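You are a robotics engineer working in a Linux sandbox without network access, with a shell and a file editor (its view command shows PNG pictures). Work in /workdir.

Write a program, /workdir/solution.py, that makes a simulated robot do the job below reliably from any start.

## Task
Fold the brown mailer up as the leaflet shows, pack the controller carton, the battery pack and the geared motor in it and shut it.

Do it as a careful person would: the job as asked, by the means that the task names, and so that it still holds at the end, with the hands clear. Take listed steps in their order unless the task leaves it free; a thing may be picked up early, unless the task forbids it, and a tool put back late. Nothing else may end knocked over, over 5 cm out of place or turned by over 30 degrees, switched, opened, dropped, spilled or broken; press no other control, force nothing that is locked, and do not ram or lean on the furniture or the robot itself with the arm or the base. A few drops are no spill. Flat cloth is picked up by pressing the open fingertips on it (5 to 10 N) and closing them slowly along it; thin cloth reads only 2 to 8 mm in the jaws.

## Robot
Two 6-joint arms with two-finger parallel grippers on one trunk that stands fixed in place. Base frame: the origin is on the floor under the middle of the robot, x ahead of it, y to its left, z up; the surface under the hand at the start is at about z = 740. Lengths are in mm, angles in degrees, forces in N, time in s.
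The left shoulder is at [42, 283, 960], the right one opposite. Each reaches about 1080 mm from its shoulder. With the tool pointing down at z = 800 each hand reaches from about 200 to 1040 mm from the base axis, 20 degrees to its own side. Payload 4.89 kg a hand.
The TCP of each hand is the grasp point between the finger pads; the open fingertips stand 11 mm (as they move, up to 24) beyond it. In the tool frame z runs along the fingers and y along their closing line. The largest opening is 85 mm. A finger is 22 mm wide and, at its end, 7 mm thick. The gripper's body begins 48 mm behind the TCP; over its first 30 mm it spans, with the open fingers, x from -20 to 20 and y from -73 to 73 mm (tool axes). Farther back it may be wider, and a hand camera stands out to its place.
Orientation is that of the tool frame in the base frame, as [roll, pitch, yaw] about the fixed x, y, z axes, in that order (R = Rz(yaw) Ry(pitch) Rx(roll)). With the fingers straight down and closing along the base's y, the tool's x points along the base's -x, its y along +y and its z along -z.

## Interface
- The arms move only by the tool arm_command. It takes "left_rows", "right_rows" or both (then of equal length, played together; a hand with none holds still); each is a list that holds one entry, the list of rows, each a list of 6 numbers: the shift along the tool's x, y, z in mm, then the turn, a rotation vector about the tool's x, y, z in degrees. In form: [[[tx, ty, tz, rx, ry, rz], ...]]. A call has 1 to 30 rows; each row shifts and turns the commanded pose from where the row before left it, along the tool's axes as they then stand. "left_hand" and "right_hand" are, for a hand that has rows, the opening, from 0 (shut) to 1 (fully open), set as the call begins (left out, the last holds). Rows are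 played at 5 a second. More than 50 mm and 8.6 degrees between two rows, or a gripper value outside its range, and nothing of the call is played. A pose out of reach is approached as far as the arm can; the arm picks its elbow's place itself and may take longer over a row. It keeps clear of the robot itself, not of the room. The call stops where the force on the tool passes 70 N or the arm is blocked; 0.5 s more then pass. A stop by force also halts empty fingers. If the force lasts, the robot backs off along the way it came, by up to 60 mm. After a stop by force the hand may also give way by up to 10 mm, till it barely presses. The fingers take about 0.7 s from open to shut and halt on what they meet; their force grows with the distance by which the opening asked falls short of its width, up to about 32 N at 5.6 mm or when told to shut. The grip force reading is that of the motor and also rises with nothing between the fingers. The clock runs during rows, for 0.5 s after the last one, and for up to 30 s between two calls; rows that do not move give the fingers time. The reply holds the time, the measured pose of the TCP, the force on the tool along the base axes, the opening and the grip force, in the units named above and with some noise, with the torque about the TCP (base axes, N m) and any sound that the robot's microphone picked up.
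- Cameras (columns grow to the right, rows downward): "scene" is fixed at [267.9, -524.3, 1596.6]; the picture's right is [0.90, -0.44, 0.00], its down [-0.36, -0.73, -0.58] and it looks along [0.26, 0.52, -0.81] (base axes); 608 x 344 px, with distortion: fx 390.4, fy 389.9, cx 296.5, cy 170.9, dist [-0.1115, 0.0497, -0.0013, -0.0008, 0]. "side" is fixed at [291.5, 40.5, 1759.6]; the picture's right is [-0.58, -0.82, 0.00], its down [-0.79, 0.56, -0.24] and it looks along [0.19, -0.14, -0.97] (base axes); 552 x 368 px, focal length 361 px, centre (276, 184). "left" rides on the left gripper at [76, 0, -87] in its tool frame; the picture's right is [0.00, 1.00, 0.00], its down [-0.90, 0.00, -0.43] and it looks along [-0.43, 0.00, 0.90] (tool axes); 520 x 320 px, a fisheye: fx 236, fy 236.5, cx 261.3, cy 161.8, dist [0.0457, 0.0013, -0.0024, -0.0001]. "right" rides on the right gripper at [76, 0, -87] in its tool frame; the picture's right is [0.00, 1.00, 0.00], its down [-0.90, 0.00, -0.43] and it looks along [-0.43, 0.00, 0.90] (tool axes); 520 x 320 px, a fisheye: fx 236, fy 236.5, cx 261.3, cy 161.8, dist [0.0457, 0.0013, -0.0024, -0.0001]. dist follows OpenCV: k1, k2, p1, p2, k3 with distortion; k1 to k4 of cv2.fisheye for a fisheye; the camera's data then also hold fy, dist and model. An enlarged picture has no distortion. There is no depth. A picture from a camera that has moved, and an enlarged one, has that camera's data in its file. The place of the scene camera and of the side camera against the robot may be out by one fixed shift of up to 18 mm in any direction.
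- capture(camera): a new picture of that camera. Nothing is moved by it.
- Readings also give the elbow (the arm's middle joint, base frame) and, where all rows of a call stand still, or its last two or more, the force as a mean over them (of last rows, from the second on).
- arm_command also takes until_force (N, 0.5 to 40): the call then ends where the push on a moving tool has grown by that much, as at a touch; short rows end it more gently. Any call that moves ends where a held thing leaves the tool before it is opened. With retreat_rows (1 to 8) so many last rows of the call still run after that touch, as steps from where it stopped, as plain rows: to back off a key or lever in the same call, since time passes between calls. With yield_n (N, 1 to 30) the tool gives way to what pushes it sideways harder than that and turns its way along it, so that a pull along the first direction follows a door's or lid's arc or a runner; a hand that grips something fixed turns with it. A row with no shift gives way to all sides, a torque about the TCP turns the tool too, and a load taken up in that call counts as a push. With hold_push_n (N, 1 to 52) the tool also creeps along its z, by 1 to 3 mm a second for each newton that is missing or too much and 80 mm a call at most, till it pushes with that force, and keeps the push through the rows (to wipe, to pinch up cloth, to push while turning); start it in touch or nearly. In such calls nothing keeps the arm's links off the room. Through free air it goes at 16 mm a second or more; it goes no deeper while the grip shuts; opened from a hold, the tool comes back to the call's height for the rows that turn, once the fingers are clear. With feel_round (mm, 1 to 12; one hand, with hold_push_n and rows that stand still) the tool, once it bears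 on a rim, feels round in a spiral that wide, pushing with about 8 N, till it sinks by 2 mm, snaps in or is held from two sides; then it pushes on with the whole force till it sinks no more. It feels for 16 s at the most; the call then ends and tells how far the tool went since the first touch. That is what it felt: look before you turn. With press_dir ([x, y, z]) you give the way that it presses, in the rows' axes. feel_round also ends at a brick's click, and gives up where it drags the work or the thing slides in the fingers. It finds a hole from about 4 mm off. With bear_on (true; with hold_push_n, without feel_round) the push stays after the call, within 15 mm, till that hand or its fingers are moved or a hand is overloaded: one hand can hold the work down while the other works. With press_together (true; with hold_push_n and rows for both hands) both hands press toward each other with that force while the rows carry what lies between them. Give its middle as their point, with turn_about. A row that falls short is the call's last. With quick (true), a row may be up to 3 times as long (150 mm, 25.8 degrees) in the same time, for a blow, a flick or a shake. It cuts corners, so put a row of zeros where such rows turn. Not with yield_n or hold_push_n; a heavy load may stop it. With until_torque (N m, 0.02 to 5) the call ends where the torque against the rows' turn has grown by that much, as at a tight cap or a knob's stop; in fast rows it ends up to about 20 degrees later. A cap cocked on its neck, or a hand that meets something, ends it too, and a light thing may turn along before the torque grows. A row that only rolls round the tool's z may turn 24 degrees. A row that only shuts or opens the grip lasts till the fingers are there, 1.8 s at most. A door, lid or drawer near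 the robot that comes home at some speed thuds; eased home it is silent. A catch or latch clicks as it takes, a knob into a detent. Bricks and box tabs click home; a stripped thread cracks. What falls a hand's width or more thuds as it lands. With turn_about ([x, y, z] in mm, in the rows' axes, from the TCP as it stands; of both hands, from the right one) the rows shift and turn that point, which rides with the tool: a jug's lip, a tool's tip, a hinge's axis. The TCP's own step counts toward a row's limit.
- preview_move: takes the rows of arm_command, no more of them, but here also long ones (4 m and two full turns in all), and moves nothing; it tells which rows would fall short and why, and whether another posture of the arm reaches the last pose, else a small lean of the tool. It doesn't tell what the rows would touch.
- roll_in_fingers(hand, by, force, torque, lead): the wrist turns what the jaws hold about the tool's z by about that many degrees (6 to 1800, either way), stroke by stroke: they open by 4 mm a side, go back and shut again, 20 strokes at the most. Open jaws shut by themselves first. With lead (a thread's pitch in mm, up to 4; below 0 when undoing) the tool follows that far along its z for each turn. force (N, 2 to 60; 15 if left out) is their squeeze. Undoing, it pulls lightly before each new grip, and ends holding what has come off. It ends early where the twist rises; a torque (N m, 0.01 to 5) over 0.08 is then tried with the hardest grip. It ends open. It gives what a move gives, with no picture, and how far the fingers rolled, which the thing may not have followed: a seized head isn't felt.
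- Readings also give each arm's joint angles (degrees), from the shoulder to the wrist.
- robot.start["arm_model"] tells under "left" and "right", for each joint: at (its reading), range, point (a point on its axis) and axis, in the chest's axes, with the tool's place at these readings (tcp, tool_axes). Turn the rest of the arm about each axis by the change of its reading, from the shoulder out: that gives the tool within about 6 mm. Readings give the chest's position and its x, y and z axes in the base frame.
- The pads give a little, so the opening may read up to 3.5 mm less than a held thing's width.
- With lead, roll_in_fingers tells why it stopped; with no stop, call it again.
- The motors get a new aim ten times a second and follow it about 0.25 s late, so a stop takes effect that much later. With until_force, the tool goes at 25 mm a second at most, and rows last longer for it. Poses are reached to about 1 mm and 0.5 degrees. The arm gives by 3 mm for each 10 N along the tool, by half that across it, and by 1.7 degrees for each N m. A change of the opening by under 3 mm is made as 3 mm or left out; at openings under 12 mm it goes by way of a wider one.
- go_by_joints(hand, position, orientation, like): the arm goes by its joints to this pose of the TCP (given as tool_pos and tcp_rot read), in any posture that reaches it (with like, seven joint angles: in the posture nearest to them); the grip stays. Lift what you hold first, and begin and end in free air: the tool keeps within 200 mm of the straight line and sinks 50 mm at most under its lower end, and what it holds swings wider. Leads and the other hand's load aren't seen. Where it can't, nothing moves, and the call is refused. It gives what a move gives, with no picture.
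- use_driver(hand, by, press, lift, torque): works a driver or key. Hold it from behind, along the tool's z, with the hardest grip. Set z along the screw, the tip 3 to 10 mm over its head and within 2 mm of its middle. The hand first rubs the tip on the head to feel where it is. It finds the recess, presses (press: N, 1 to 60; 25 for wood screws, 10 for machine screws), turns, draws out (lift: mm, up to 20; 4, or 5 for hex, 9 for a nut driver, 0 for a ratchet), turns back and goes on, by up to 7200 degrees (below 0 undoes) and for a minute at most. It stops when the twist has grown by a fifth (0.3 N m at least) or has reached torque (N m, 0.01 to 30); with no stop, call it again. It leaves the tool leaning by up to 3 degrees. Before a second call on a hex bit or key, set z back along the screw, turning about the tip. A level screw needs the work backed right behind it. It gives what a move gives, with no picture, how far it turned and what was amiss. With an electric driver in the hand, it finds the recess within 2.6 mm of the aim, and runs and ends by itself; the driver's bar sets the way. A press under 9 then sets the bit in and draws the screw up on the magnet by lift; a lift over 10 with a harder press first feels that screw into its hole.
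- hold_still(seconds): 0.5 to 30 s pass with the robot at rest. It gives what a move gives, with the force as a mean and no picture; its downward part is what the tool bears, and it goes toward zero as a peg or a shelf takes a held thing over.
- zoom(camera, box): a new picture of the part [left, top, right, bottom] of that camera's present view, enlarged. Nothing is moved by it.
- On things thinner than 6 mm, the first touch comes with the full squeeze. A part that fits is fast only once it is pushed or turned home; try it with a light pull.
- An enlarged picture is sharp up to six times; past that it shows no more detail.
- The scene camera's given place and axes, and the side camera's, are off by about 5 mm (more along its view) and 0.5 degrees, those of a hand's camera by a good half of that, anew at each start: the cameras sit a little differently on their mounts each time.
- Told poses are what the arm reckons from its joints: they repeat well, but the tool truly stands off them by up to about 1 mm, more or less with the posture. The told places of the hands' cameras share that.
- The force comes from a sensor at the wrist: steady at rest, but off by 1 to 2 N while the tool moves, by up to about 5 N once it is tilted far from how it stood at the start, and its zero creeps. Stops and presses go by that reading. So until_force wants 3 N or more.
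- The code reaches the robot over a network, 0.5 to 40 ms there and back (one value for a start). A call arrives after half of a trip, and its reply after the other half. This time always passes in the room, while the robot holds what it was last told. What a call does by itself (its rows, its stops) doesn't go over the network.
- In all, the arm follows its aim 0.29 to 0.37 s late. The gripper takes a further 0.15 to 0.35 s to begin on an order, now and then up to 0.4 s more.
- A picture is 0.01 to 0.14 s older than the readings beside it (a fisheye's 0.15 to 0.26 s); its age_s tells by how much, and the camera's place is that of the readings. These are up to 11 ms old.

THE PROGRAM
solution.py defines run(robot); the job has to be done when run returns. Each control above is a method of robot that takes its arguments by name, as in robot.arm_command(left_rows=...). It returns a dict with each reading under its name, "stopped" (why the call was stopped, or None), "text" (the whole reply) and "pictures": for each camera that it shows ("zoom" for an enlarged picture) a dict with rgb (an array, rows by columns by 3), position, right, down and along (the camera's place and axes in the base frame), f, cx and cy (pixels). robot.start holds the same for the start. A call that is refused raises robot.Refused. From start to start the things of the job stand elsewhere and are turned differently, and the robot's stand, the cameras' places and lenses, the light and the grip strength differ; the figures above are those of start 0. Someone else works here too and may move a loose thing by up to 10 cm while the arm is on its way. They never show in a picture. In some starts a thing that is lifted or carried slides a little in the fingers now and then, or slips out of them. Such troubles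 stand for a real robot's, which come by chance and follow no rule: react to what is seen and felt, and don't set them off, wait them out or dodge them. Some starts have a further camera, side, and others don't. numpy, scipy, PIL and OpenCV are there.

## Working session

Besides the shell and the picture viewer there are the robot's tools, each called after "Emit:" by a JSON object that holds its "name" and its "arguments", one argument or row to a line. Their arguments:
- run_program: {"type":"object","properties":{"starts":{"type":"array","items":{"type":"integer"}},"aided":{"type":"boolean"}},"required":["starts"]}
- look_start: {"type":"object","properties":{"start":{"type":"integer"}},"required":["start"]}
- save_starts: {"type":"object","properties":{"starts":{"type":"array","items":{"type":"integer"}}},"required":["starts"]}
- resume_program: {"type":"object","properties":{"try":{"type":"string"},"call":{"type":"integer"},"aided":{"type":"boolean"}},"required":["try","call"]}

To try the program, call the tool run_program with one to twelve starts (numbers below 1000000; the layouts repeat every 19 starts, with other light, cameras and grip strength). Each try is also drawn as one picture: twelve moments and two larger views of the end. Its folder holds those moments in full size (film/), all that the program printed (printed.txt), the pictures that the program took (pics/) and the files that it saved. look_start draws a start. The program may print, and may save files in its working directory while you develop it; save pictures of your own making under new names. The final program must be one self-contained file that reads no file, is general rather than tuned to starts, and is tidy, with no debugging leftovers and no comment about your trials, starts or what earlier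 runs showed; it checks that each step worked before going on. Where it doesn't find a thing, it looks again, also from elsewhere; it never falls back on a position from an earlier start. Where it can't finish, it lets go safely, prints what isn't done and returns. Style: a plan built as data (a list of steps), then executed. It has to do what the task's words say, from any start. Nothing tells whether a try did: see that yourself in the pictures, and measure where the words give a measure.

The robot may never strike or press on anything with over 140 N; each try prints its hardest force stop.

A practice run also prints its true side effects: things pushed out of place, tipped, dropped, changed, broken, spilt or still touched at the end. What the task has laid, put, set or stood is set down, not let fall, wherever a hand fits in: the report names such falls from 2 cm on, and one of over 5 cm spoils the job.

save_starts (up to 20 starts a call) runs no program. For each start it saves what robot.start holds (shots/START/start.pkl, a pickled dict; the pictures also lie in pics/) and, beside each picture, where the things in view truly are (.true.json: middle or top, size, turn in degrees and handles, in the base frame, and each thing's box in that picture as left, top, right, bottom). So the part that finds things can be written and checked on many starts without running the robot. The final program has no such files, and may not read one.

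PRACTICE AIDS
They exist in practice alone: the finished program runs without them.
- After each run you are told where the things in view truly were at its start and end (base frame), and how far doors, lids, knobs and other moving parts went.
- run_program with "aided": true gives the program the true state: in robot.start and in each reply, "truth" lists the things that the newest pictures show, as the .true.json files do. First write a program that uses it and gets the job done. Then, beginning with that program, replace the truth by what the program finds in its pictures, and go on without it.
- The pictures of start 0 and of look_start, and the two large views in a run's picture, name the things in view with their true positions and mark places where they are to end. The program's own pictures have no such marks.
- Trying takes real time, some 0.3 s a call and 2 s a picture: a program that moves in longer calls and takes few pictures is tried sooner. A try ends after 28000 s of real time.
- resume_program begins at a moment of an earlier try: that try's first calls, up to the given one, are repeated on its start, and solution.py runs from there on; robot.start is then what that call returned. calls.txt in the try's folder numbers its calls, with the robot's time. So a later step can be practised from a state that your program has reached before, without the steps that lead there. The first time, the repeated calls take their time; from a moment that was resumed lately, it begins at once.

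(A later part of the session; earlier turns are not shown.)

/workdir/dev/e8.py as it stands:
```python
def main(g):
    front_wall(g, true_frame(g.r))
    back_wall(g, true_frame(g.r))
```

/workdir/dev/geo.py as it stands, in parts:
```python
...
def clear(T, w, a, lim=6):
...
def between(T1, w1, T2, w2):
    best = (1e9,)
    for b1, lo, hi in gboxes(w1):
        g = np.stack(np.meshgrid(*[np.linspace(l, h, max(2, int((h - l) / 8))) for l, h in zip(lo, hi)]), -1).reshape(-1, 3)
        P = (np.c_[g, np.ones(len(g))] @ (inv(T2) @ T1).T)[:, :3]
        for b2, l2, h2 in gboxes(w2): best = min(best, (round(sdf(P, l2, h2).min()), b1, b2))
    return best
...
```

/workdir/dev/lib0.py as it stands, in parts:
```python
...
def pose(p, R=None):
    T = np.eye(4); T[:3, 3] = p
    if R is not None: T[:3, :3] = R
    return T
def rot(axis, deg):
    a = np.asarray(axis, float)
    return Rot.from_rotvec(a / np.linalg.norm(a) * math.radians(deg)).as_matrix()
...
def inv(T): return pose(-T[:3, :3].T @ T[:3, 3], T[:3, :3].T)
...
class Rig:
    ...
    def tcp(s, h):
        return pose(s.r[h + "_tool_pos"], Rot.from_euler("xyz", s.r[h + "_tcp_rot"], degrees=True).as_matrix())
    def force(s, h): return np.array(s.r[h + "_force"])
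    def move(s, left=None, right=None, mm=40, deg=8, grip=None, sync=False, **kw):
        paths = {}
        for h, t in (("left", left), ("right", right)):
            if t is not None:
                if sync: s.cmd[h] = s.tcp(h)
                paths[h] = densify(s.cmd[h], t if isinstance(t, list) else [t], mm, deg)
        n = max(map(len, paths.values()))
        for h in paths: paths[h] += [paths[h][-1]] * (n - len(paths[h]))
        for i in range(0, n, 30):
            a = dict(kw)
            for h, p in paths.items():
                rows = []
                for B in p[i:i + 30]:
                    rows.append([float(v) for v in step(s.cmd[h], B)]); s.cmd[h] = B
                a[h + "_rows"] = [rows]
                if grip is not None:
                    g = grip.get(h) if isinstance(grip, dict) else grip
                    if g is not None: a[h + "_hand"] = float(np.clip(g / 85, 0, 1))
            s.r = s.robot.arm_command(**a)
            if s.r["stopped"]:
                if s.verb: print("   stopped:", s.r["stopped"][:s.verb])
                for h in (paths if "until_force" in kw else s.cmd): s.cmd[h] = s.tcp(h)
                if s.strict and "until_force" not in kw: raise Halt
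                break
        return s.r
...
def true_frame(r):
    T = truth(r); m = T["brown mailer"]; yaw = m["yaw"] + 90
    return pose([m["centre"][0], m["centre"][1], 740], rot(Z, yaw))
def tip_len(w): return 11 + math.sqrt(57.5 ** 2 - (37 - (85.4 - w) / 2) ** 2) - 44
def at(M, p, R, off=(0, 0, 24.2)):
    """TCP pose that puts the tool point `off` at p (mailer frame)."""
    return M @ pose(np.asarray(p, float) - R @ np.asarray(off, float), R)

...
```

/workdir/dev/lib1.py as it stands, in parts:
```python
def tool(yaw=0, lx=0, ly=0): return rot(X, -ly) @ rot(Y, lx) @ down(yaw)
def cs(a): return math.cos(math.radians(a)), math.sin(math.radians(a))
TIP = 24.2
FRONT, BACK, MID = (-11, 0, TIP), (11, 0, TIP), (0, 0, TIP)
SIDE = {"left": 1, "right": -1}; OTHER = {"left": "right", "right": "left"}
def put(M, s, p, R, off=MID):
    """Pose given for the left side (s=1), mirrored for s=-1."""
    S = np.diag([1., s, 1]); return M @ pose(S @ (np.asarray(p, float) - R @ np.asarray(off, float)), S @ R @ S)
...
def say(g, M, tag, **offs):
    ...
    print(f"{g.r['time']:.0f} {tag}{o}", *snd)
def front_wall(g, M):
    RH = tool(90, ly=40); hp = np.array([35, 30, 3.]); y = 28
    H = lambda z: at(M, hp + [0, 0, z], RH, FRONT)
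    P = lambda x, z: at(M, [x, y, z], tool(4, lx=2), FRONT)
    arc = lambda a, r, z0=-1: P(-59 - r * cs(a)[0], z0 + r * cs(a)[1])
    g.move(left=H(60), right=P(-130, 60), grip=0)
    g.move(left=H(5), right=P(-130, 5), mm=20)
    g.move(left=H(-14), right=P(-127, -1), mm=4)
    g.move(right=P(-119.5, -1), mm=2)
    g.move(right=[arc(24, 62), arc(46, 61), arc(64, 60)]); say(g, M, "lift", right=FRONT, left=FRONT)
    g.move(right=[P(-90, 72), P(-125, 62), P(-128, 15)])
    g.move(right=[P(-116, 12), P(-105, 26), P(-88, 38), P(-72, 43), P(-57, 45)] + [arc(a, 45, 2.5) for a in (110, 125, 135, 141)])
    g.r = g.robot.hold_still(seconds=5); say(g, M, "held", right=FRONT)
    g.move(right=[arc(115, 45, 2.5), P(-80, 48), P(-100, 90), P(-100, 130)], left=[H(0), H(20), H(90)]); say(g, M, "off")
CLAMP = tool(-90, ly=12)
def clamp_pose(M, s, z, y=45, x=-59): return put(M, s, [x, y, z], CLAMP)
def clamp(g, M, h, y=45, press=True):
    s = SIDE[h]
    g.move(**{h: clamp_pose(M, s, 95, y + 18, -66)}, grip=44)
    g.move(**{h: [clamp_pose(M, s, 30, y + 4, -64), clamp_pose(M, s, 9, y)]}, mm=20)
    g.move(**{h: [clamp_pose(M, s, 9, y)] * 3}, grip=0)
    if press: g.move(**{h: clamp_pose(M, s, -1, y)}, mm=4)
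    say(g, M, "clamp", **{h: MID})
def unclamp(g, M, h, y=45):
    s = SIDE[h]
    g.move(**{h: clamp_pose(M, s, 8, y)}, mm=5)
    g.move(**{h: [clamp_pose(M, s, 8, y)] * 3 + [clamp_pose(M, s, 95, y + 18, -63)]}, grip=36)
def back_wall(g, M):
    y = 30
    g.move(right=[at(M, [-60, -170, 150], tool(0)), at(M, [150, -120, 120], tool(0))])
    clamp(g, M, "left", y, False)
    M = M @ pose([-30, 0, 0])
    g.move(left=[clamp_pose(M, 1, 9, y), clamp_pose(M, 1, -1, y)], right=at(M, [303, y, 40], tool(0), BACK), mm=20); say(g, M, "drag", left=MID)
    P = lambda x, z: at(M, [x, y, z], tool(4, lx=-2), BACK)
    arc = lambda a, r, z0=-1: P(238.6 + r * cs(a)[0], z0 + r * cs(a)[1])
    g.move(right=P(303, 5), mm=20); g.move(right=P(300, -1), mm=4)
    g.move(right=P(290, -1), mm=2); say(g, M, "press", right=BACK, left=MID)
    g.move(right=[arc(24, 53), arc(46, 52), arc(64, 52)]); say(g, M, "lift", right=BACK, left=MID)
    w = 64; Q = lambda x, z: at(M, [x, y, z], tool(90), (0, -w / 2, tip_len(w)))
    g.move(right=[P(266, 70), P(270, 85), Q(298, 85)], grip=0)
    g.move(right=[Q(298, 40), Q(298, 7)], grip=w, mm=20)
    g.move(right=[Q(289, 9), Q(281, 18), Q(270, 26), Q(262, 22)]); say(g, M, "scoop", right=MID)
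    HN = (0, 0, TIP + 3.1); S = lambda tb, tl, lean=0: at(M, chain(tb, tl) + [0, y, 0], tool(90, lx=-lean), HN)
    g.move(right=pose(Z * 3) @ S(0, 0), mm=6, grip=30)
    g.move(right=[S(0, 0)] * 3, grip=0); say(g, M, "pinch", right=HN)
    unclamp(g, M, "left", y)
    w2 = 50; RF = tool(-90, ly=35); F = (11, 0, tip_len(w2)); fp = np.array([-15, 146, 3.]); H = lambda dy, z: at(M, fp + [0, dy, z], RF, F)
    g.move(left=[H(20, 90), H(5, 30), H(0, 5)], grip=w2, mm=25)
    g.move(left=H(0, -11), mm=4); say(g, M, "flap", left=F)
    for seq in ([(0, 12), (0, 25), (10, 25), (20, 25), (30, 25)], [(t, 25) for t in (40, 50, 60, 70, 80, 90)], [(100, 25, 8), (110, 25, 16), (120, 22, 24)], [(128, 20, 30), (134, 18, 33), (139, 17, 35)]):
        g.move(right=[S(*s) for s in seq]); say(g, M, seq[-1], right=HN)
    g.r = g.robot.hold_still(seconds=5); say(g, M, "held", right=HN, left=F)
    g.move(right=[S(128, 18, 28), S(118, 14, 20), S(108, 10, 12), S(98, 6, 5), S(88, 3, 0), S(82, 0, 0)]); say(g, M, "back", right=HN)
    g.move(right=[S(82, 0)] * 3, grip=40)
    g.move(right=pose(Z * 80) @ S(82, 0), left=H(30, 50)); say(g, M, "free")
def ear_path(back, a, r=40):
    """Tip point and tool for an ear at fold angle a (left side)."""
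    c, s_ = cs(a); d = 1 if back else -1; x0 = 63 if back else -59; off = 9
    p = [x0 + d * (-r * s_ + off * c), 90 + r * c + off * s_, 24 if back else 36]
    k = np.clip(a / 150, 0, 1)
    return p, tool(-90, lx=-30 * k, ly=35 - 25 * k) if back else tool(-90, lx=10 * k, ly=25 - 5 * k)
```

```bash
cd /workdir/dev; python3 - <<'EOF'
s=open('lib1.py').read()
a=s.index("def front_wall"); b=s.index("CLAMP =")
s=s[:a]+'''def flick(g, M, h, hinge, d, L, y, want=13):
    """Friction lift of a flat flap; returns the hinge's X as felt."""
    off = (11 * d, 0, TIP); P = lambda r, z: at(M, [hinge + d * r, y, z], tool(4, lx=-2 * d), off)
    for attempt in range(3):
        g.move(**{h: [P(L + 6, 40), P(L + 6, 6)]}, mm=25); g.move(**{h: P(L + 4, -1)}, mm=4)
        f0 = M[:3, 0] @ g.force(h); r = L - 2
        for k in range(5):
            g.move(**{h: P(r, -1)}, mm=2); f = d * (M[:3, 0] @ g.force(h) - f0)
            if f > want - 2: break
            r -= min(3.5, (want - f) / 2.5)
        e = d * ((inv(M) @ g.tcp(h) @ np.r_[off, 1])[0] - hinge) - L
        arc = lambda a, q: P(e + (r - e + q) * cs(a)[0], -1 + (r - e + q) * cs(a)[1])
        g.move(**{h: [arc(24, 1), arc(46, .5), arc(62, 0)]}); F = M[:3, :3].T @ g.force(h); say(g, M, f"lift r={r:.1f} e={e:.1f} f={f:.0f}", **{h: off})
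        g.move(**{h: [P(32, L + 6), P(L + 4, L + 4)]})
        if d * F[0] - d * f0 > 2.2: break
    return e * d
def front_wall(g, M):
    RH = tool(90, ly=40); hp = np.array([35, 30, 3.]); y = 28
    H = lambda z: at(M, hp + [0, 0, z], RH, FRONT)
    g.move(left=H(60), right=at(M, [-130, y, 60], tool(4, lx=2), FRONT), grip=0)
    g.move(left=H(5), mm=20); g.move(left=H(-15), mm=4)
    e = flick(g, M, "right", -59, -1, 64.5, y)
    P = lambda x, z: at(M, [x + e, y, z], tool(4), FRONT)
    arc = lambda a, r, z0=-1: P(-59 - r * cs(a)[0], z0 + r * cs(a)[1])
    g.move(right=[P(-128, 40), P(-126, 8)])
    g.move(right=[P(-116, 12), P(-105, 26), P(-88, 38), P(-72, 43), P(-57, 45)] + [arc(a, 45, 2.5) for a in (110, 125, 135, 141)])
    g.r = g.robot.hold_still(seconds=5); say(g, M, "held", right=FRONT)
    g.move(right=[arc(115, 45, 2.5), P(-80, 48), P(-100, 90), P(-100, 130)], left=[H(0), H(20), H(90)]); say(g, M, "off")
'''+s[b:]
a=s.index("    P = lambda x, z: at(M, [x, y, z], tool(4, lx=-2), BACK)"); b=s.index("    w = 64; Q =")
s=s[:a]+'''    e = flick(g, M, "right", 238.6, 1, 58, y); say(g, M, "flicked", left=MID)
'''+s[b:]
s=s.replace("g.move(right=[P(266, 70), P(270, 85), Q(298, 85)], grip=0)","g.move(right=Q(298, 70), grip=0)")
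open('lib1.py','w').write(s)
s=open('lib0.py').read()
s=s.replace('''if s.strict and "until_force" not in kw: raise Halt''','''if "left the tool" in s.r["stopped"]: return s.move(left, right, mm, deg, grip, **kw) if not isinstance(left or right, list) else None
                if s.strict and "until_force" not in kw: raise Halt''').replace("not isinstance(left or right, list)","not (isinstance(left, list) or isinstance(right, list))")
open('lib0.py','w').write(s)
EOF
cat lib0.py lib1.py e8.py > ../solution.py
```

```text
(no output)
```

Emit:
{"name": "run_program", "arguments": {
  "starts": [15],
  "aided": true
}}

```text
start 15: the program ran to its end; ended at 81 s after 42 calls; force stops 0; side effects: none; picture: runs/022_start15/film.png
truly, at the start (base frame, mm): brown mailer middle [401.0, -99.0, 741.0], turned -88.0 degrees; controller carton middle [532.0, -337.0, 749.0], turned 23.0 degrees; brown mailer inside top [405.0, -98.0, 743.0], turned -88.0 degrees; battery pack middle [644.0, 274.0, 749.0], turned 14.0 degrees; geared motor middle [453.0, 297.0, 749.0], turned 12.0 degrees; brown mailer right lid wing middle [587.0, -198.0, 741.0], turned to 0.0 degrees (shut 90.0, open 0.0); leaflet middle [833.0, -112.0, 873.0], turned -94.0 degrees; brown mailer right back ear middle [496.0, -211.0, 741.0], turned to 0.0 degrees (shut 90.0, open 0.0); brown mailer tuck flap middle [669.0, -89.0, 741.0], turned to -0.0 degrees (shut 90.0, open 0.0); brown mailer lid middle [583.0, -92.0, 741.0], turned to -0.0 degrees (shut 90.0, open 0.0); brown mailer right inner wall middle [409.0, -296.0, 741.0], turned to 0.0 degrees (shut 90.0, open 0.0); brown mailer right wall top middle [408.0, -260.0, 741.0], turned to 0.0 degrees (shut 90.0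, open 0.0); brown mailer right outer wall middle [406.0, -224.0, 741.0], turned to -0.0 degrees (shut 90.0, open 0.0); brown mailer back wall middle [493.0, -95.0, 741.0], turned to -0.0 degrees (shut 90.0, open 0.0); brown mailer left lid wing middle [579.0, 14.0, 741.0], turned to 0.0 degrees (shut 90.0, open 0.0); brown mailer left back ear middle [487.0, 21.0, 741.0], turned to 0.0 degrees (shut 90.0, open 0.0)
truly, at the end (base frame, mm): brown mailer middle [378.0, -98.0, 741.0], turned -88.0 degrees; controller carton middle [532.0, -337.0, 749.0], turned 23.0 degrees; brown mailer inside top [382.0, -98.0, 743.0], turned -88.0 degrees; battery pack middle [644.0, 274.0, 749.0], turned 14.0 degrees; geared motor middle [453.0, 297.0, 749.0], turned 12.0 degrees; brown mailer left wall top middle [373.0, 63.0, 742.0], turned to 1.2 degrees (shut 90.0, open 0.0); brown mailer left inner wall middle [371.0, 99.0, 742.0], turned to 0.0 degrees (shut 90.0, open 0.0); brown mailer tuck flap middle [468.0, -95.0, 947.0], turned to 2.8 degrees (shut 90.0, open 0.0); brown mailer left front ear middle [309.0, 16.0, 772.0], turned to -0.9 degrees (shut 90.0, open 0.0); brown mailer left outer wall middle [374.0, 27.0, 742.0], turned to 0.0 degrees (shut 90.0, open 0.0); brown mailer left back ear middle [443.0, 20.0, 771.0], turned to -1.4 degrees (shut 90.0, open 0.0); brown mailer left lid wing middle [458.0, 10.0, 861.0], turned to 0.1 degrees (shut 90.0, open 0.0); brown mailer lid middle [461.0, -96.0, 861.0], turned to 12.1 degrees (shut 90.0, open 0.0); brown mailer front wall middle [313.0, -101.0, 773.0], turned to 79.2 degrees (shut 90.0, open 0.0); brown mailer back wall middle [447.0, -96.0, 773.0], turned to 72.7 degrees (shut 90.0, open 0.0); brown mailer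 right lid wing middle [465.0, -202.0, 861.0], turned to 0.0 degrees (shut 90.0, open 0.0)
truly, parts that move: brown mailer right lid wing turns from 90 (shut) to 0 (open) degrees: 0 at the start, 0 to 0 on the way, 0 at the end; brown mailer right back ear turns from 90 (shut) to 0 (open) degrees: 0 at the start, 0 to 0.2 on the way, 0.2 at the end; brown mailer tuck flap turns from 90 (shut) to 0 (open) degrees: -0 at the start, -32.7 to 89.9 on the way, 2.8 at the end; brown mailer lid turns from 90 (shut) to 0 (open) degrees: -0 at the start, -0.1 to 28.4 on the way, 12.1 at the end; brown mailer right inner wall turns from 90 (shut) to 0 (open) degrees: 0 at the start, 0 to 0 on the way, 0 at the end; brown mailer right wall top turns from 90 (shut) to 0 (open) degrees: 0 at the start, 0 to 0 on the way, 0 at the end; brown mailer right outer wall turns from 90 (shut) to 0 (open) degrees: -0 at the start, -0 to 0.2 on the way, 0 at the end; brown mailer back wall turns from 90 (shut) to 0 (open) degrees: -0 at the start, -0.1 to 135.5 on the way, 72.7 at the end
12 lift r=59.6 e=-0.4 f=11 r(-90,28,55) e[-3  0  3] F[-13  -2  14] w0 | fw=56 @4,-0,1,0 t0
22 held r(-24,28,32) e[-1  0  1] F[-4 -1  4] w0 | fw=137 lfe=-5 rfe=-5 @4,-0,1,0 t0
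24 off | fw=79 @6,-0,2,0 t0
36 clamp l(-60,29,9) e[-1 -1  0] F[-1  0  0] w3 | fw=90 @-1,1,2,0 t0
39 drag l(-57,29,9) e[ 2 -1 10] F[ 2  2 21] w3 | fw=89 @2,-0,2,0 t0
45 lift r=54.3 e=0.5 f=12 r(268,29,49) e[ 3 -1  3] F[8 0 4] w0 | fw=91 tf=56 @-4,0,2,0 t0
46 flicked l(-61,28,8) e[-2 -2  9] F[-8  1 22] w3 | fw=90 tf=24 @-2,0,2,0 t0
52 scoop r(234,29,19) e[ 4 -1  3] F[7 0 5] w66 | fw=90 tf=62 @-2,0,2,0 t0
54 pinch r(238,30,3) e[-1  0  2] F[-4  0  4] w3 | fw=90 tf=89 @-1,0,2,0 t0
63 flap l(-15,145,2) e[ 0 -1 10] F[-4  2 27] w52 | fw=79 tf=90 @1,-1,2,0 t0
65 (30, 25) r(182,28,128) e[ 1 -2  0] F[ 4 -1  0] w3 | bw=27 fw=79 l=28 tf=35 @1,-1,2,0 t0
66 (90, 25) r(10,29,171) e[-1 -1  0] F[1 0 3] w3 | bw=88 fw=79 l=28 tf=-26 @1,-1,2,0 t0
68 (120, 22, 24) r(-65,29,129) e[-1 -1  1] F[3 1 1] w3 | bw=119 fw=79 l=24 tf=-29 @1,-1,2,0 t0
69 (139, 17, 35) r(-94,29,92) e[ 1 -1  1] F[ 3 -1  1] w3 | bw=136 fw=79 l=23 tf=-33 @1,-1,2,0 t0
75 held r(-94,29,92) e[ 1 -1  1] F[ 3 -1  0] w3 l(-15,145,2) e[ 0 -1 10] F[-4  1 26] w52 | bw=136 fw=79 l=23 tf=-33 @1,-1,2,0 t0
77 back r(84,28,181) e[ 0 -2  1] F[ 1 -2  4] w3 | bw=72 fw=79 l=16 tf=2 @1,-1,2,0 t0
   stopped: stopped in row 2 (left hand): the held thing left the tool; 
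81 free | bw=73 fw=79 l=12 tf=3 @1,2,1,0 t0
```

```bash
cd /workdir/dev; python3 - <<'EOF'
s=open('lib1.py').read()
a=s.index("def ear_path")
s=s[:a]+'''def ear_path(back, a, r=40):
    """Tip point and tool for an ear at fold angle a (left side)."""
    c, s_ = cs(a); d = 1 if back else -1; x0 = 66 if back else -59; off = 10 + 3 * abs(c)
    p = [x0 + d * (-r * s_ + off * c), 90 + r * c + off * s_, 30 if back else 36]
    k = np.clip(a / 150, 0, 1)
    return p, tool(-90, lx=-15 * k * k, ly=38 - 18 * k * k) if back else tool(-90, lx=10 * k, ly=25 - 5 * k)
def ear(g, M, h, back):
    s = SIDE[h]; E = lambda a, d=(0, 0, 0): put(M, s, np.add(ear_path(back, a)[0], d), ear_path(back, a)[1])
    g.move(**{h: [E(-20, (0, 70, 70)), E(-20, (0, 35, 5)), E(-20)]}, grip=0)
    g.move(**{h: [E(a) for a in range(0, 151, 15)]})
    g.r = g.robot.hold_still(seconds=4); say(g, M, "ear held", **{h: MID})
    g.move(**{h: [E(a) for a in (130, 110, 90, 70)] + [E(70, (0, 40, 30)), E(70, (0, 80, 70))]}); say(g, M, "ear free")
def side_point(phi, psi, r=42):
    e = lambda a: np.array(cs(a))
    return np.array([93.2, 1.4]) + 65.1 * e(phi) + 6.7 * e(phi + psi / 2) + r * e(phi + psi) + 1.4 * e(phi + psi - 90)
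def side_wall(g, M, h):
    s = SIDE[h]; o = OTHER[h]
    U = lambda p, tilt, w: put(M, s, [0, *p], tool(0, ly=tilt), (0, -w / 2, tip_len(w)))
    L = lambda p, tilt, w: put(M, s, [0, *p], tool(0, ly=tilt), (0, w / 2, tip_len(w)))
    def rolled(a):
        R = rot(X, s * a); c = np.array([0, -s * 94., 0]); return M @ pose(c - R @ c, R)
    g.move(**{h: [U((235, 110), 40, 40), U((240, 38), 40, 40)]}, grip=40)
    g.move(**{o: [clamp_pose(rolled(a), -s, 9) for a in (0, 5, 10, 14)]}); say(g, M, "rolled", **{o: MID})
    g.move(**{h: U((197, 38), 40, 40)}); say(g, M, "under", **{h: MID})
    g.move(**{o: [clamp_pose(rolled(a), -s, 9) for a in (9, 4, 0)], h: U((194, 46), 40, 40)})
    g.move(**{o: clamp_pose(M, -s, 0)}, mm=4); say(g, M, "down", **{h: MID, o: MID})
    w = 55
    g.move(**{h: [U(side_point(*a), t, w) for a, t in (((32, 8), 42), ((45, 16), 45), ((60, 24), 48))]}, grip=w); say(g, M, "60", **{h: MID})
    g.move(**{h: [U(side_point(75, 34), 50, w), L((103, 52), 52, w), L((95.5, 48), 50, w)]}); say(g, M, "90", **{h: MID})
    for seq in ((42, 34, 26), (18, 10, 2)):
        g.move(**{h: [L((95.2, 48), t, w) for t in seq]}); say(g, M, seq[-1], **{h: MID})
    for w, z in ((44, 36), (30, 28), (18, 25)):
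        g.move(**{h: [L((95.2, z), 0, w)] * 2}, grip=w); say(g, M, w, **{h: MID})
    g.move(**{h: [L((94.6, 25), 0, 9.5)] * 4}, grip=0); say(g, M, "pinch", **{h: MID}); print(g.r["text"][-200:])
    g.move(**{h: [L((94.6, 25), 0, 9.5)] * 3}, grip=30); say(g, M, "open", **{h: MID})
    g.move(**{h: [L((94.6, 95), 0, 9.5), L((160, 130), 20, 9.5)]}); say(g, M, "free", **{o: MID})
'''
open('lib1.py','w').write(s)
EOF
cat > e8.py <<'EOF'
def main(g):
    M = true_frame(g.r)
    g.move(right=[put(M, -1, [60, 200, 260], tool(-90, ly=20)), put(M, -1, [60, 220, 130], tool(-90, ly=38))], left=put(M, 1, [-66, 120, 120], CLAMP))
    clamp(g, M, "left")
    ear(g, M, "right", 1); ear(g, M, "right", 0)
    unclamp(g, M, "left"); g.move(left=put(M, 1, [-40, 220, 130], tool(-90, ly=38)))
    M = true_frame(g.r)
    clamp(g, M, "right")
    ear(g, M, "left", 1); ear(g, M, "left", 0)
    side_wall(g, M, "left")
EOF
cat > t1.py <<'EOF'
from geo import *
exec(open('lib1.py').read())
M=np.eye(4); TC=clamp_pose(M,-1,9)
for back in (1,0):
  for a in (-20,0,30,60,90,120,150):
    p,R=ear_path(back,a); T=put(M,1,p,R)
    print(back,a,clear(T,0,{'fw':90,'bw':75,'l':12,'lbe' if back else 'lfe':max(a,0), **({} if back else {'lbe':85})}),between(T,0,TC,3)[0])
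L = lambda p, tilt, w: put(M, 1, [0, *p], tool(0, ly=tilt), (0, w / 2, tip_len(w)))
for t,ps in ((50,54),(26,86),(0,112)):
    T=L((95.2,48),t,55); print(clear(T,55,dict(fw=90,bw=80,l=12,lbe=90,lfe=90,low=90,lwt=ps/2,liw=ps/2),10),between(T,55,TC,3))
EOF
python3 t1.py; cat lib0.py lib1.py e8.py > ../solution.py
```

```text
1 -20 lbe/fing:5 llw/aux:5 179
1 0 lbe/tip:1 lbe/fing:-7 179
1 30 lbe/tip:-0 lbe/fing:-3 172
1 60 lbe/tip:-1 lbe/fing:-1 153
1 90 lbe/tip:-1 lbe/fing:2 llw/link:-5 llw/knuck:-7 125
1 120 lbe/tip:-1 lbe/fing:1 llw/link:1 llw/knuck:-1 93
1 150 l/link:0 l/knuck:-2 lbe/tip:2 lbe/fing:2 llw/link:-0 llw/knuck:-2 62
0 -20  132
0 0 lfe/tip:5 lfe/fing:-0 138
0 30 lfe/tip:1 lfe/fing:-2 137
0 60 lfe/tip:-1 lfe/fing:-1 125
0 90 lfe/tip:-1 lfe/fing:1 104
0 120 lfe/tip:-0 lfe/fing:-1 lbe/link:2 84
0 150 lfe/tip:1 lfe/fing:-1 63
lfe/tip:4 lfe/fing:8 lbe/tip:4 lbe/fing:8 low/tip:1 low/fing:5 liw/tip:-3 liw/fing:1 (77, 'fing', 'aux')
lfe/tip:4 lfe/fing:6 lbe/tip:4 lbe/fing:7 llw/aux:8 low/tip:1 low/fing:3 lwt/fing:9 liw/tip:-3 liw/fing:2 (54, 'link', 'aux')
l/aux:8 tf/aux:8 lfe/tip:4 lfe/fing:4 lbe/tip:4 lbe/fing:4 llw/aux:8 low/tip:1 low/fing:1 lwt/fing:1 liw/tip:-3 liw/fing:2 (24, 'knuck', 'aux')
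```

```bash
cd /workdir/dev; ls; cat lib0.py
```

```text
e1.py
e2.py
e3.py
e4.py
e5.py
e6.py
e7.py
e8.py
e9.py
geo.py
lib0.py
lib1.py
ortho.py
sheet.py
t1.py
import numpy as np, cv2, math, time, pickle
from scipy.spatial.transform import Rotation as Rot
np.set_printoptions(precision=1, suppress=True, linewidth=160)

def pose(p, R=None):
    T = np.eye(4); T[:3, 3] = p
    if R is not None: T[:3, :3] = R
    return T
def rot(axis, deg):
    a = np.asarray(axis, float)
    return Rot.from_rotvec(a / np.linalg.norm(a) * math.radians(deg)).as_matrix()
X, Y, Z = np.eye(3)
DOWN = np.diag([-1., 1., -1.])
def down(yaw=0): return rot(Z, yaw) @ DOWN
def inv(T): return pose(-T[:3, :3].T @ T[:3, 3], T[:3, :3].T)
def step(A, B):
    D = inv(A) @ B
    return np.r_[D[:3, 3], np.degrees(Rot.from_matrix(D[:3, :3]).as_rotvec())]
def blend(A, B, s):
    r = Rot.from_matrix(A[:3, :3].T @ B[:3, :3]).as_rotvec()
    return pose(A[:3, 3] * (1 - s) + B[:3, 3] * s, A[:3, :3] @ Rot.from_rotvec(r * s).as_matrix())
def densify(A, targets, mm, deg):
    out = []
    for B in targets:
        d = step(A, B)
        n = max(1, math.ceil(max(np.linalg.norm(d[:3]) / mm, np.linalg.norm(d[3:]) / deg)))
        out += [blend(A, B, (i + 1) / n) for i in range(n)]
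        A = B
    return out

class Halt(Exception): pass
class Rig:
    def __init__(s, robot):
        s.verb = 60; s.strict = True; s.robot = robot; s.r = robot.start
        s.cmd = {h: s.tcp(h) for h in ("left", "right")}
    def tcp(s, h):
        return pose(s.r[h + "_tool_pos"], Rot.from_euler("xyz", s.r[h + "_tcp_rot"], degrees=True).as_matrix())
    def force(s, h): return np.array(s.r[h + "_force"])
    def move(s, left=None, right=None, mm=40, deg=8, grip=None, sync=False, **kw):
        paths = {}
        for h, t in (("left", left), ("right", right)):
            if t is not None:
                if sync: s.cmd[h] = s.tcp(h)
                paths[h] = densify(s.cmd[h], t if isinstance(t, list) else [t], mm, deg)
        n = max(map(len, paths.values()))
        for h in paths: paths[h] += [paths[h][-1]] * (n - len(paths[h]))
        for i in range(0, n, 30):
            a = dict(kw)
            for h, p in paths.items():
                rows = []
                for B in p[i:i + 30]:
                    rows.append([float(v) for v in step(s.cmd[h], B)]); s.cmd[h] = B
                a[h + "_rows"] = [rows]
                if grip is not None:
                    g = grip.get(h) if isinstance(grip, dict) else grip
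                    if g is not None: a[h + "_hand"] = float(np.clip(g / 85, 0, 1))
            s.r = s.robot.arm_command(**a)
            if s.r["stopped"]:
                if s.verb: print("   stopped:", s.r["stopped"][:s.verb])
                for h in (paths if "until_force" in kw else s.cmd): s.cmd[h] = s.tcp(h)
                if "left the tool" in s.r["stopped"]: return s.move(left, right, mm, deg, grip, **kw) if not (isinstance(left, list) or isinstance(right, list)) else None
                if s.strict and "until_force" not in kw: raise Halt
                break
        return s.r
    def show(s, tag="", M=np.eye(4)):
        o = f"{tag} t={s.r['time']}"
        for h in ("left", "right"):
            o += f" | {h[0]} {(inv(M) @ s.tcp(h))[:3,3]} err {(s.tcp(h)-s.cmd[h])[:3,3]} F {M[:3,:3].T @ s.force(h)} w {s.r[h+'_gripper_width']}"
        print(o)
def truth(r): return {t["name"].replace("brown mailer ", ""): t for t in r.get("truth", [])}
def angles(r): return {n: t["now"] for n, t in truth(r).items() if "now" in t}
def true_frame(r):
    T = truth(r); m = T["brown mailer"]; yaw = m["yaw"] + 90
    return pose([m["centre"][0], m["centre"][1], 740], rot(Z, yaw))
def tip_len(w): return 11 + math.sqrt(57.5 ** 2 - (37 - (85.4 - w) / 2) ** 2) - 44
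def at(M, p, R, off=(0, 0, 24.2)):
    """TCP pose that puts the tool point `off` at p (mailer frame)."""
    return M @ pose(np.asarray(p, float) - R @ np.asarray(off, float), R)

def short(r, *names):
    a = angles(r)
    return " ".join(f"{''.join(w[0] for w in n.split())}={v:.0f}" for n, v in sorted(a.items()) if abs(v) >= 1) + f"  box {truth(r)['brown mailer']['centre']} {truth(r)['brown mailer']['yaw']} tilt {truth(r)['brown mailer']['tilt']}"
def one(g, h, M, off=(0, 0, 24.2)):
    p = (inv(M) @ g.tcp(h) @ np.r_[off, 1])[:3]; c = (inv(M) @ g.cmd[h] @ np.r_[off, 1])[:3]
    return f"{h[0]} p{p} e{p - c} F{M[:3,:3].T @ g.force(h)}"

def run(robot):
    g = Rig(robot)
    try: main(g)
    except Halt: say(g, true_frame(g.r), "halt", left=MID, right=MID)
```

```bash
cd /workdir/dev; cat lib1.py; echo ------; cat e8.py
```

```text
def tool(yaw=0, lx=0, ly=0): return rot(X, -ly) @ rot(Y, lx) @ down(yaw)
def cs(a): return math.cos(math.radians(a)), math.sin(math.radians(a))
TIP = 24.2
FRONT, BACK, MID = (-11, 0, TIP), (11, 0, TIP), (0, 0, TIP)
SIDE = {"left": 1, "right": -1}; OTHER = {"left": "right", "right": "left"}
def put(M, s, p, R, off=MID):
    """Pose given for the left side (s=1), mirrored for s=-1."""
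    S = np.diag([1., s, 1]); return M @ pose(S @ (np.asarray(p, float) - R @ np.asarray(off, float)), S @ R @ S)
def chain(tb, tl):
    return np.array([59 + 65 * cs(tb)[0] + 114.6 * cs(tb + tl)[0], 0, 1.4 + 65 * cs(tb)[1] + 114.6 * cs(tb + tl)[1]])
LOG = []
def say(g, M, tag, **offs):
    o = ""
    for h, off in offs.items():
        p = (inv(M) @ g.tcp(h) @ np.r_[off, 1])[:3]; c = (inv(M) @ g.cmd[h] @ np.r_[off, 1])[:3]; f = M[:3, :3].T @ g.force(h)
        o += f" {h[0]}({p[0]:.0f},{p[1]:.0f},{p[2]:.0f}) e{np.round(p - c).astype(int)} F{np.round(f).astype(int)} w{g.r[h + '_gripper_width']:.0f}"
    T = truth(g.r); b = T.get("brown mailer"); a = angles(g.r)
    o += " | " + " ".join(f"{''.join(w[0] for w in n.split())}={v:.0f}" for n, v in sorted(a.items()) if abs(v) >= 2)
    if b: q = (inv(M) @ np.r_[b["centre"], 1])[:3]; o += f" @{q[0]:.0f},{q[1]:.0f},{q[2]:.0f},{b['yaw'] + 90 - math.degrees(math.atan2(M[1, 0], M[0, 0])):.0f} t{b['tilt']}"
    snd = [x for x in g.r["text"].split("\n") if "sound" in x.lower() or "click" in x.lower() or "heard" in x.lower()]
    print(f"{g.r['time']:.0f} {tag}{o}", *snd)
def flick(g, M, h, hinge, d, L, y, want=13):
    """Friction lift of a flat flap; returns the hinge's X as felt."""
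    off = (11 * d, 0, TIP); P = lambda r, z: at(M, [hinge + d * r, y, z], tool(4, lx=-2 * d), off)
    for attempt in range(3):
        g.move(**{h: [P(L + 6, 40), P(L + 6, 6)]}, mm=25); g.move(**{h: P(L + 4, -1)}, mm=4)
        f0 = M[:3, 0] @ g.force(h); r = L - 2
        for k in range(5):
            g.move(**{h: P(r, -1)}, mm=2); f = d * (M[:3, 0] @ g.force(h) - f0)
            if f > want - 2: break
            r -= min(3.5, (want - f) / 2.5)
        e = d * ((inv(M) @ g.tcp(h) @ np.r_[off, 1])[0] - hinge) - L
        arc = lambda a, q: P(e + (r - e + q) * cs(a)[0], -1 + (r - e + q) * cs(a)[1])
        g.move(**{h: [arc(24, 1), arc(46, .5), arc(62, 0)]}); F = M[:3, :3].T @ g.force(h); say(g, M, f"lift r={r:.1f} e={e:.1f} f={f:.0f}", **{h: off})
        g.move(**{h: [P(32, L + 6), P(L + 4, L + 4)]})
        if d * F[0] - d * f0 > 2.2: break
    return e * d
def front_wall(g, M):
    RH = tool(90, ly=40); hp = np.array([35, 30, 3.]); y = 28
    H = lambda z: at(M, hp + [0, 0, z], RH, FRONT)
    g.move(left=H(60), right=at(M, [-130, y, 60], tool(4, lx=2), FRONT), grip=0)
    g.move(left=H(5), mm=20); g.move(left=H(-15), mm=4)
    e = flick(g, M, "right", -59, -1, 64.5, y)
    P = lambda x, z: at(M, [x + e, y, z], tool(4), FRONT)
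    arc = lambda a, r, z0=-1: P(-59 - r * cs(a)[0], z0 + r * cs(a)[1])
    g.move(right=[P(-128, 40), P(-126, 8)])
    g.move(right=[P(-116, 12), P(-105, 26), P(-88, 38), P(-72, 43), P(-57, 45)] + [arc(a, 45, 2.5) for a in (110, 125, 135, 141)])
    g.r = g.robot.hold_still(seconds=5); say(g, M, "held", right=FRONT)
    g.move(right=[arc(115, 45, 2.5), P(-80, 48), P(-100, 90), P(-100, 130)], left=[H(0), H(20), H(90)]); say(g, M, "off")
CLAMP = tool(-90, ly=12)
def clamp_pose(M, s, z, y=45, x=-59): return put(M, s, [x, y, z], CLAMP)
def clamp(g, M, h, y=45, press=True):
    s = SIDE[h]
    g.move(**{h: clamp_pose(M, s, 95, y + 18, -66)}, grip=44)
    g.move(**{h: [clamp_pose(M, s, 30, y + 4, -64), clamp_pose(M, s, 9, y)]}, mm=20)
    g.move(**{h: [clamp_pose(M, s, 9, y)] * 3}, grip=0)
    if press: g.move(**{h: clamp_pose(M, s, -1, y)}, mm=4)
    say(g, M, "clamp", **{h: MID})
def unclamp(g, M, h, y=45):
    s = SIDE[h]
    g.move(**{h: clamp_pose(M, s, 8, y)}, mm=5)
    g.move(**{h: [clamp_pose(M, s, 8, y)] * 3 + [clamp_pose(M, s, 95, y + 18, -63)]}, grip=36)
def back_wall(g, M):
    y = 30
    g.move(right=[at(M, [-60, -170, 150], tool(0)), at(M, [150, -120, 120], tool(0))])
    clamp(g, M, "left", y, False)
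    M = M @ pose([-30, 0, 0])
    g.move(left=[clamp_pose(M, 1, 9, y), clamp_pose(M, 1, -1, y)], right=at(M, [303, y, 40], tool(0), BACK), mm=20); say(g, M, "drag", left=MID)
    e = flick(g, M, "right", 238.6, 1, 58, y); say(g, M, "flicked", left=MID)
    w = 64; Q = lambda x, z: at(M, [x, y, z], tool(90), (0, -w / 2, tip_len(w)))
    g.move(right=Q(298, 70), grip=0)
    g.move(right=[Q(298, 40), Q(298, 7)], grip=w, mm=20)
    g.move(right=[Q(289, 9), Q(281, 18), Q(270, 26), Q(262, 22)]); say(g, M, "scoop", right=MID)
    HN = (0, 0, TIP + 3.1); S = lambda tb, tl, lean=0: at(M, chain(tb, tl) + [0, y, 0], tool(90, lx=-lean), HN)
    g.move(right=pose(Z * 3) @ S(0, 0), mm=6, grip=30)
    g.move(right=[S(0, 0)] * 3, grip=0); say(g, M, "pinch", right=HN)
    unclamp(g, M, "left", y)
    w2 = 50; RF = tool(-90, ly=35); F = (11, 0, tip_len(w2)); fp = np.array([-15, 146, 3.]); H = lambda dy, z: at(M, fp + [0, dy, z], RF, F)
    g.move(left=[H(20, 90), H(5, 30), H(0, 5)], grip=w2, mm=25)
    g.move(left=H(0, -11), mm=4); say(g, M, "flap", left=F)
    for seq in ([(0, 12), (0, 25), (10, 25), (20, 25), (30, 25)], [(t, 25) for t in (40, 50, 60, 70, 80, 90)], [(100, 25, 8), (110, 25, 16), (120, 22, 24)], [(128, 20, 30), (134, 18, 33), (139, 17, 35)]):
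        g.move(right=[S(*s) for s in seq]); say(g, M, seq[-1], right=HN)
    g.r = g.robot.hold_still(seconds=5); say(g, M, "held", right=HN, left=F)
    g.move(right=[S(128, 18, 28), S(118, 14, 20), S(108, 10, 12), S(98, 6, 5), S(88, 3, 0), S(82, 0, 0)]); say(g, M, "back", right=HN)
    g.move(right=[S(82, 0)] * 3, grip=40)
    g.move(right=pose(Z * 80) @ S(82, 0), left=H(30, 50)); say(g, M, "free")
def ear_path(back, a, r=40):
    """Tip point and tool for an ear at fold angle a (left side)."""
    c, s_ = cs(a); d = 1 if back else -1; x0 = 66 if back else -59; off = 10 + 3 * abs(c)
    p = [x0 + d * (-r * s_ + off * c), 90 + r * c + off * s_, 30 if back else 36]
    k = np.clip(a / 150, 0, 1)
    return p, tool(-90, lx=-15 * k * k, ly=38 - 18 * k * k) if back else tool(-90, lx=10 * k, ly=25 - 5 * k)
def ear(g, M, h, back):
    s = SIDE[h]; E = lambda a, d=(0, 0, 0): put(M, s, np.add(ear_path(back, a)[0], d), ear_path(back, a)[1])
    g.move(**{h: [E(-20, (0, 70, 70)), E(-20, (0, 35, 5)), E(-20)]}, grip=0)
    g.move(**{h: [E(a) for a in range(0, 151, 15)]})
    g.r = g.robot.hold_still(seconds=4); say(g, M, "ear held", **{h: MID})
    g.move(**{h: [E(a) for a in (130, 110, 90, 70)] + [E(70, (0, 40, 30)), E(70, (0, 80, 70))]}); say(g, M, "ear free")
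def side_point(phi, psi, r=42):
    e = lambda a: np.array(cs(a))
    return np.array([93.2, 1.4]) + 65.1 * e(phi) + 6.7 * e(phi + psi / 2) + r * e(phi + psi) + 1.4 * e(phi + psi - 90)
def side_wall(g, M, h):
    s = SIDE[h]; o = OTHER[h]
    U = lambda p, tilt, w: put(M, s, [0, *p], tool(0, ly=tilt), (0, -w / 2, tip_len(w)))
    L = lambda p, tilt, w: put(M, s, [0, *p], tool(0, ly=tilt), (0, w / 2, tip_len(w)))
    def rolled(a):
        R = rot(X, s * a); c = np.array([0, -s * 94., 0]); return M @ pose(c - R @ c, R)
    g.move(**{h: [U((235, 110), 40, 40), U((240, 38), 40, 40)]}, grip=40)
    g.move(**{o: [clamp_pose(rolled(a), -s, 9) for a in (0, 5, 10, 14)]}); say(g, M, "rolled", **{o: MID})
    g.move(**{h: U((197, 38), 40, 40)}); say(g, M, "under", **{h: MID})
    g.move(**{o: [clamp_pose(rolled(a), -s, 9) for a in (9, 4, 0)], h: U((194, 46), 40, 40)})
    g.move(**{o: clamp_pose(M, -s, 0)}, mm=4); say(g, M, "down", **{h: MID, o: MID})
    w = 55
    g.move(**{h: [U(side_point(*a), t, w) for a, t in (((32, 8), 42), ((45, 16), 45), ((60, 24), 48))]}, grip=w); say(g, M, "60", **{h: MID})
    g.move(**{h: [U(side_point(75, 34), 50, w), L((103, 52), 52, w), L((95.5, 48), 50, w)]}); say(g, M, "90", **{h: MID})
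    for seq in ((42, 34, 26), (18, 10, 2)):
        g.move(**{h: [L((95.2, 48), t, w) for t in seq]}); say(g, M, seq[-1], **{h: MID})
    for w, z in ((44, 36), (30, 28), (18, 25)):
        g.move(**{h: [L((95.2, z), 0, w)] * 2}, grip=w); say(g, M, w, **{h: MID})
    g.move(**{h: [L((94.6, 25), 0, 9.5)] * 4}, grip=0); say(g, M, "pinch", **{h: MID}); print(g.r["text"][-200:])
    g.move(**{h: [L((94.6, 25), 0, 9.5)] * 3}, grip=30); say(g, M, "open", **{h: MID})
    g.move(**{h: [L((94.6, 95), 0, 9.5), L((160, 130), 20, 9.5)]}); say(g, M, "free", **{o: MID})
------
def main(g):
    M = true_frame(g.r)
    g.move(right=[put(M, -1, [60, 200, 260], tool(-90, ly=20)), put(M, -1, [60, 220, 130], tool(-90, ly=38))], left=put(M, 1, [-66, 120, 120], CLAMP))
    clamp(g, M, "left")
    ear(g, M, "right", 1); ear(g, M, "right", 0)
    unclamp(g, M, "left"); g.move(left=put(M, 1, [-40, 220, 130], tool(-90, ly=38)))
    M = true_frame(g.r)
    clamp(g, M, "right")
    ear(g, M, "left", 1); ear(g, M, "left", 0)
    side_wall(g, M, "left")
```

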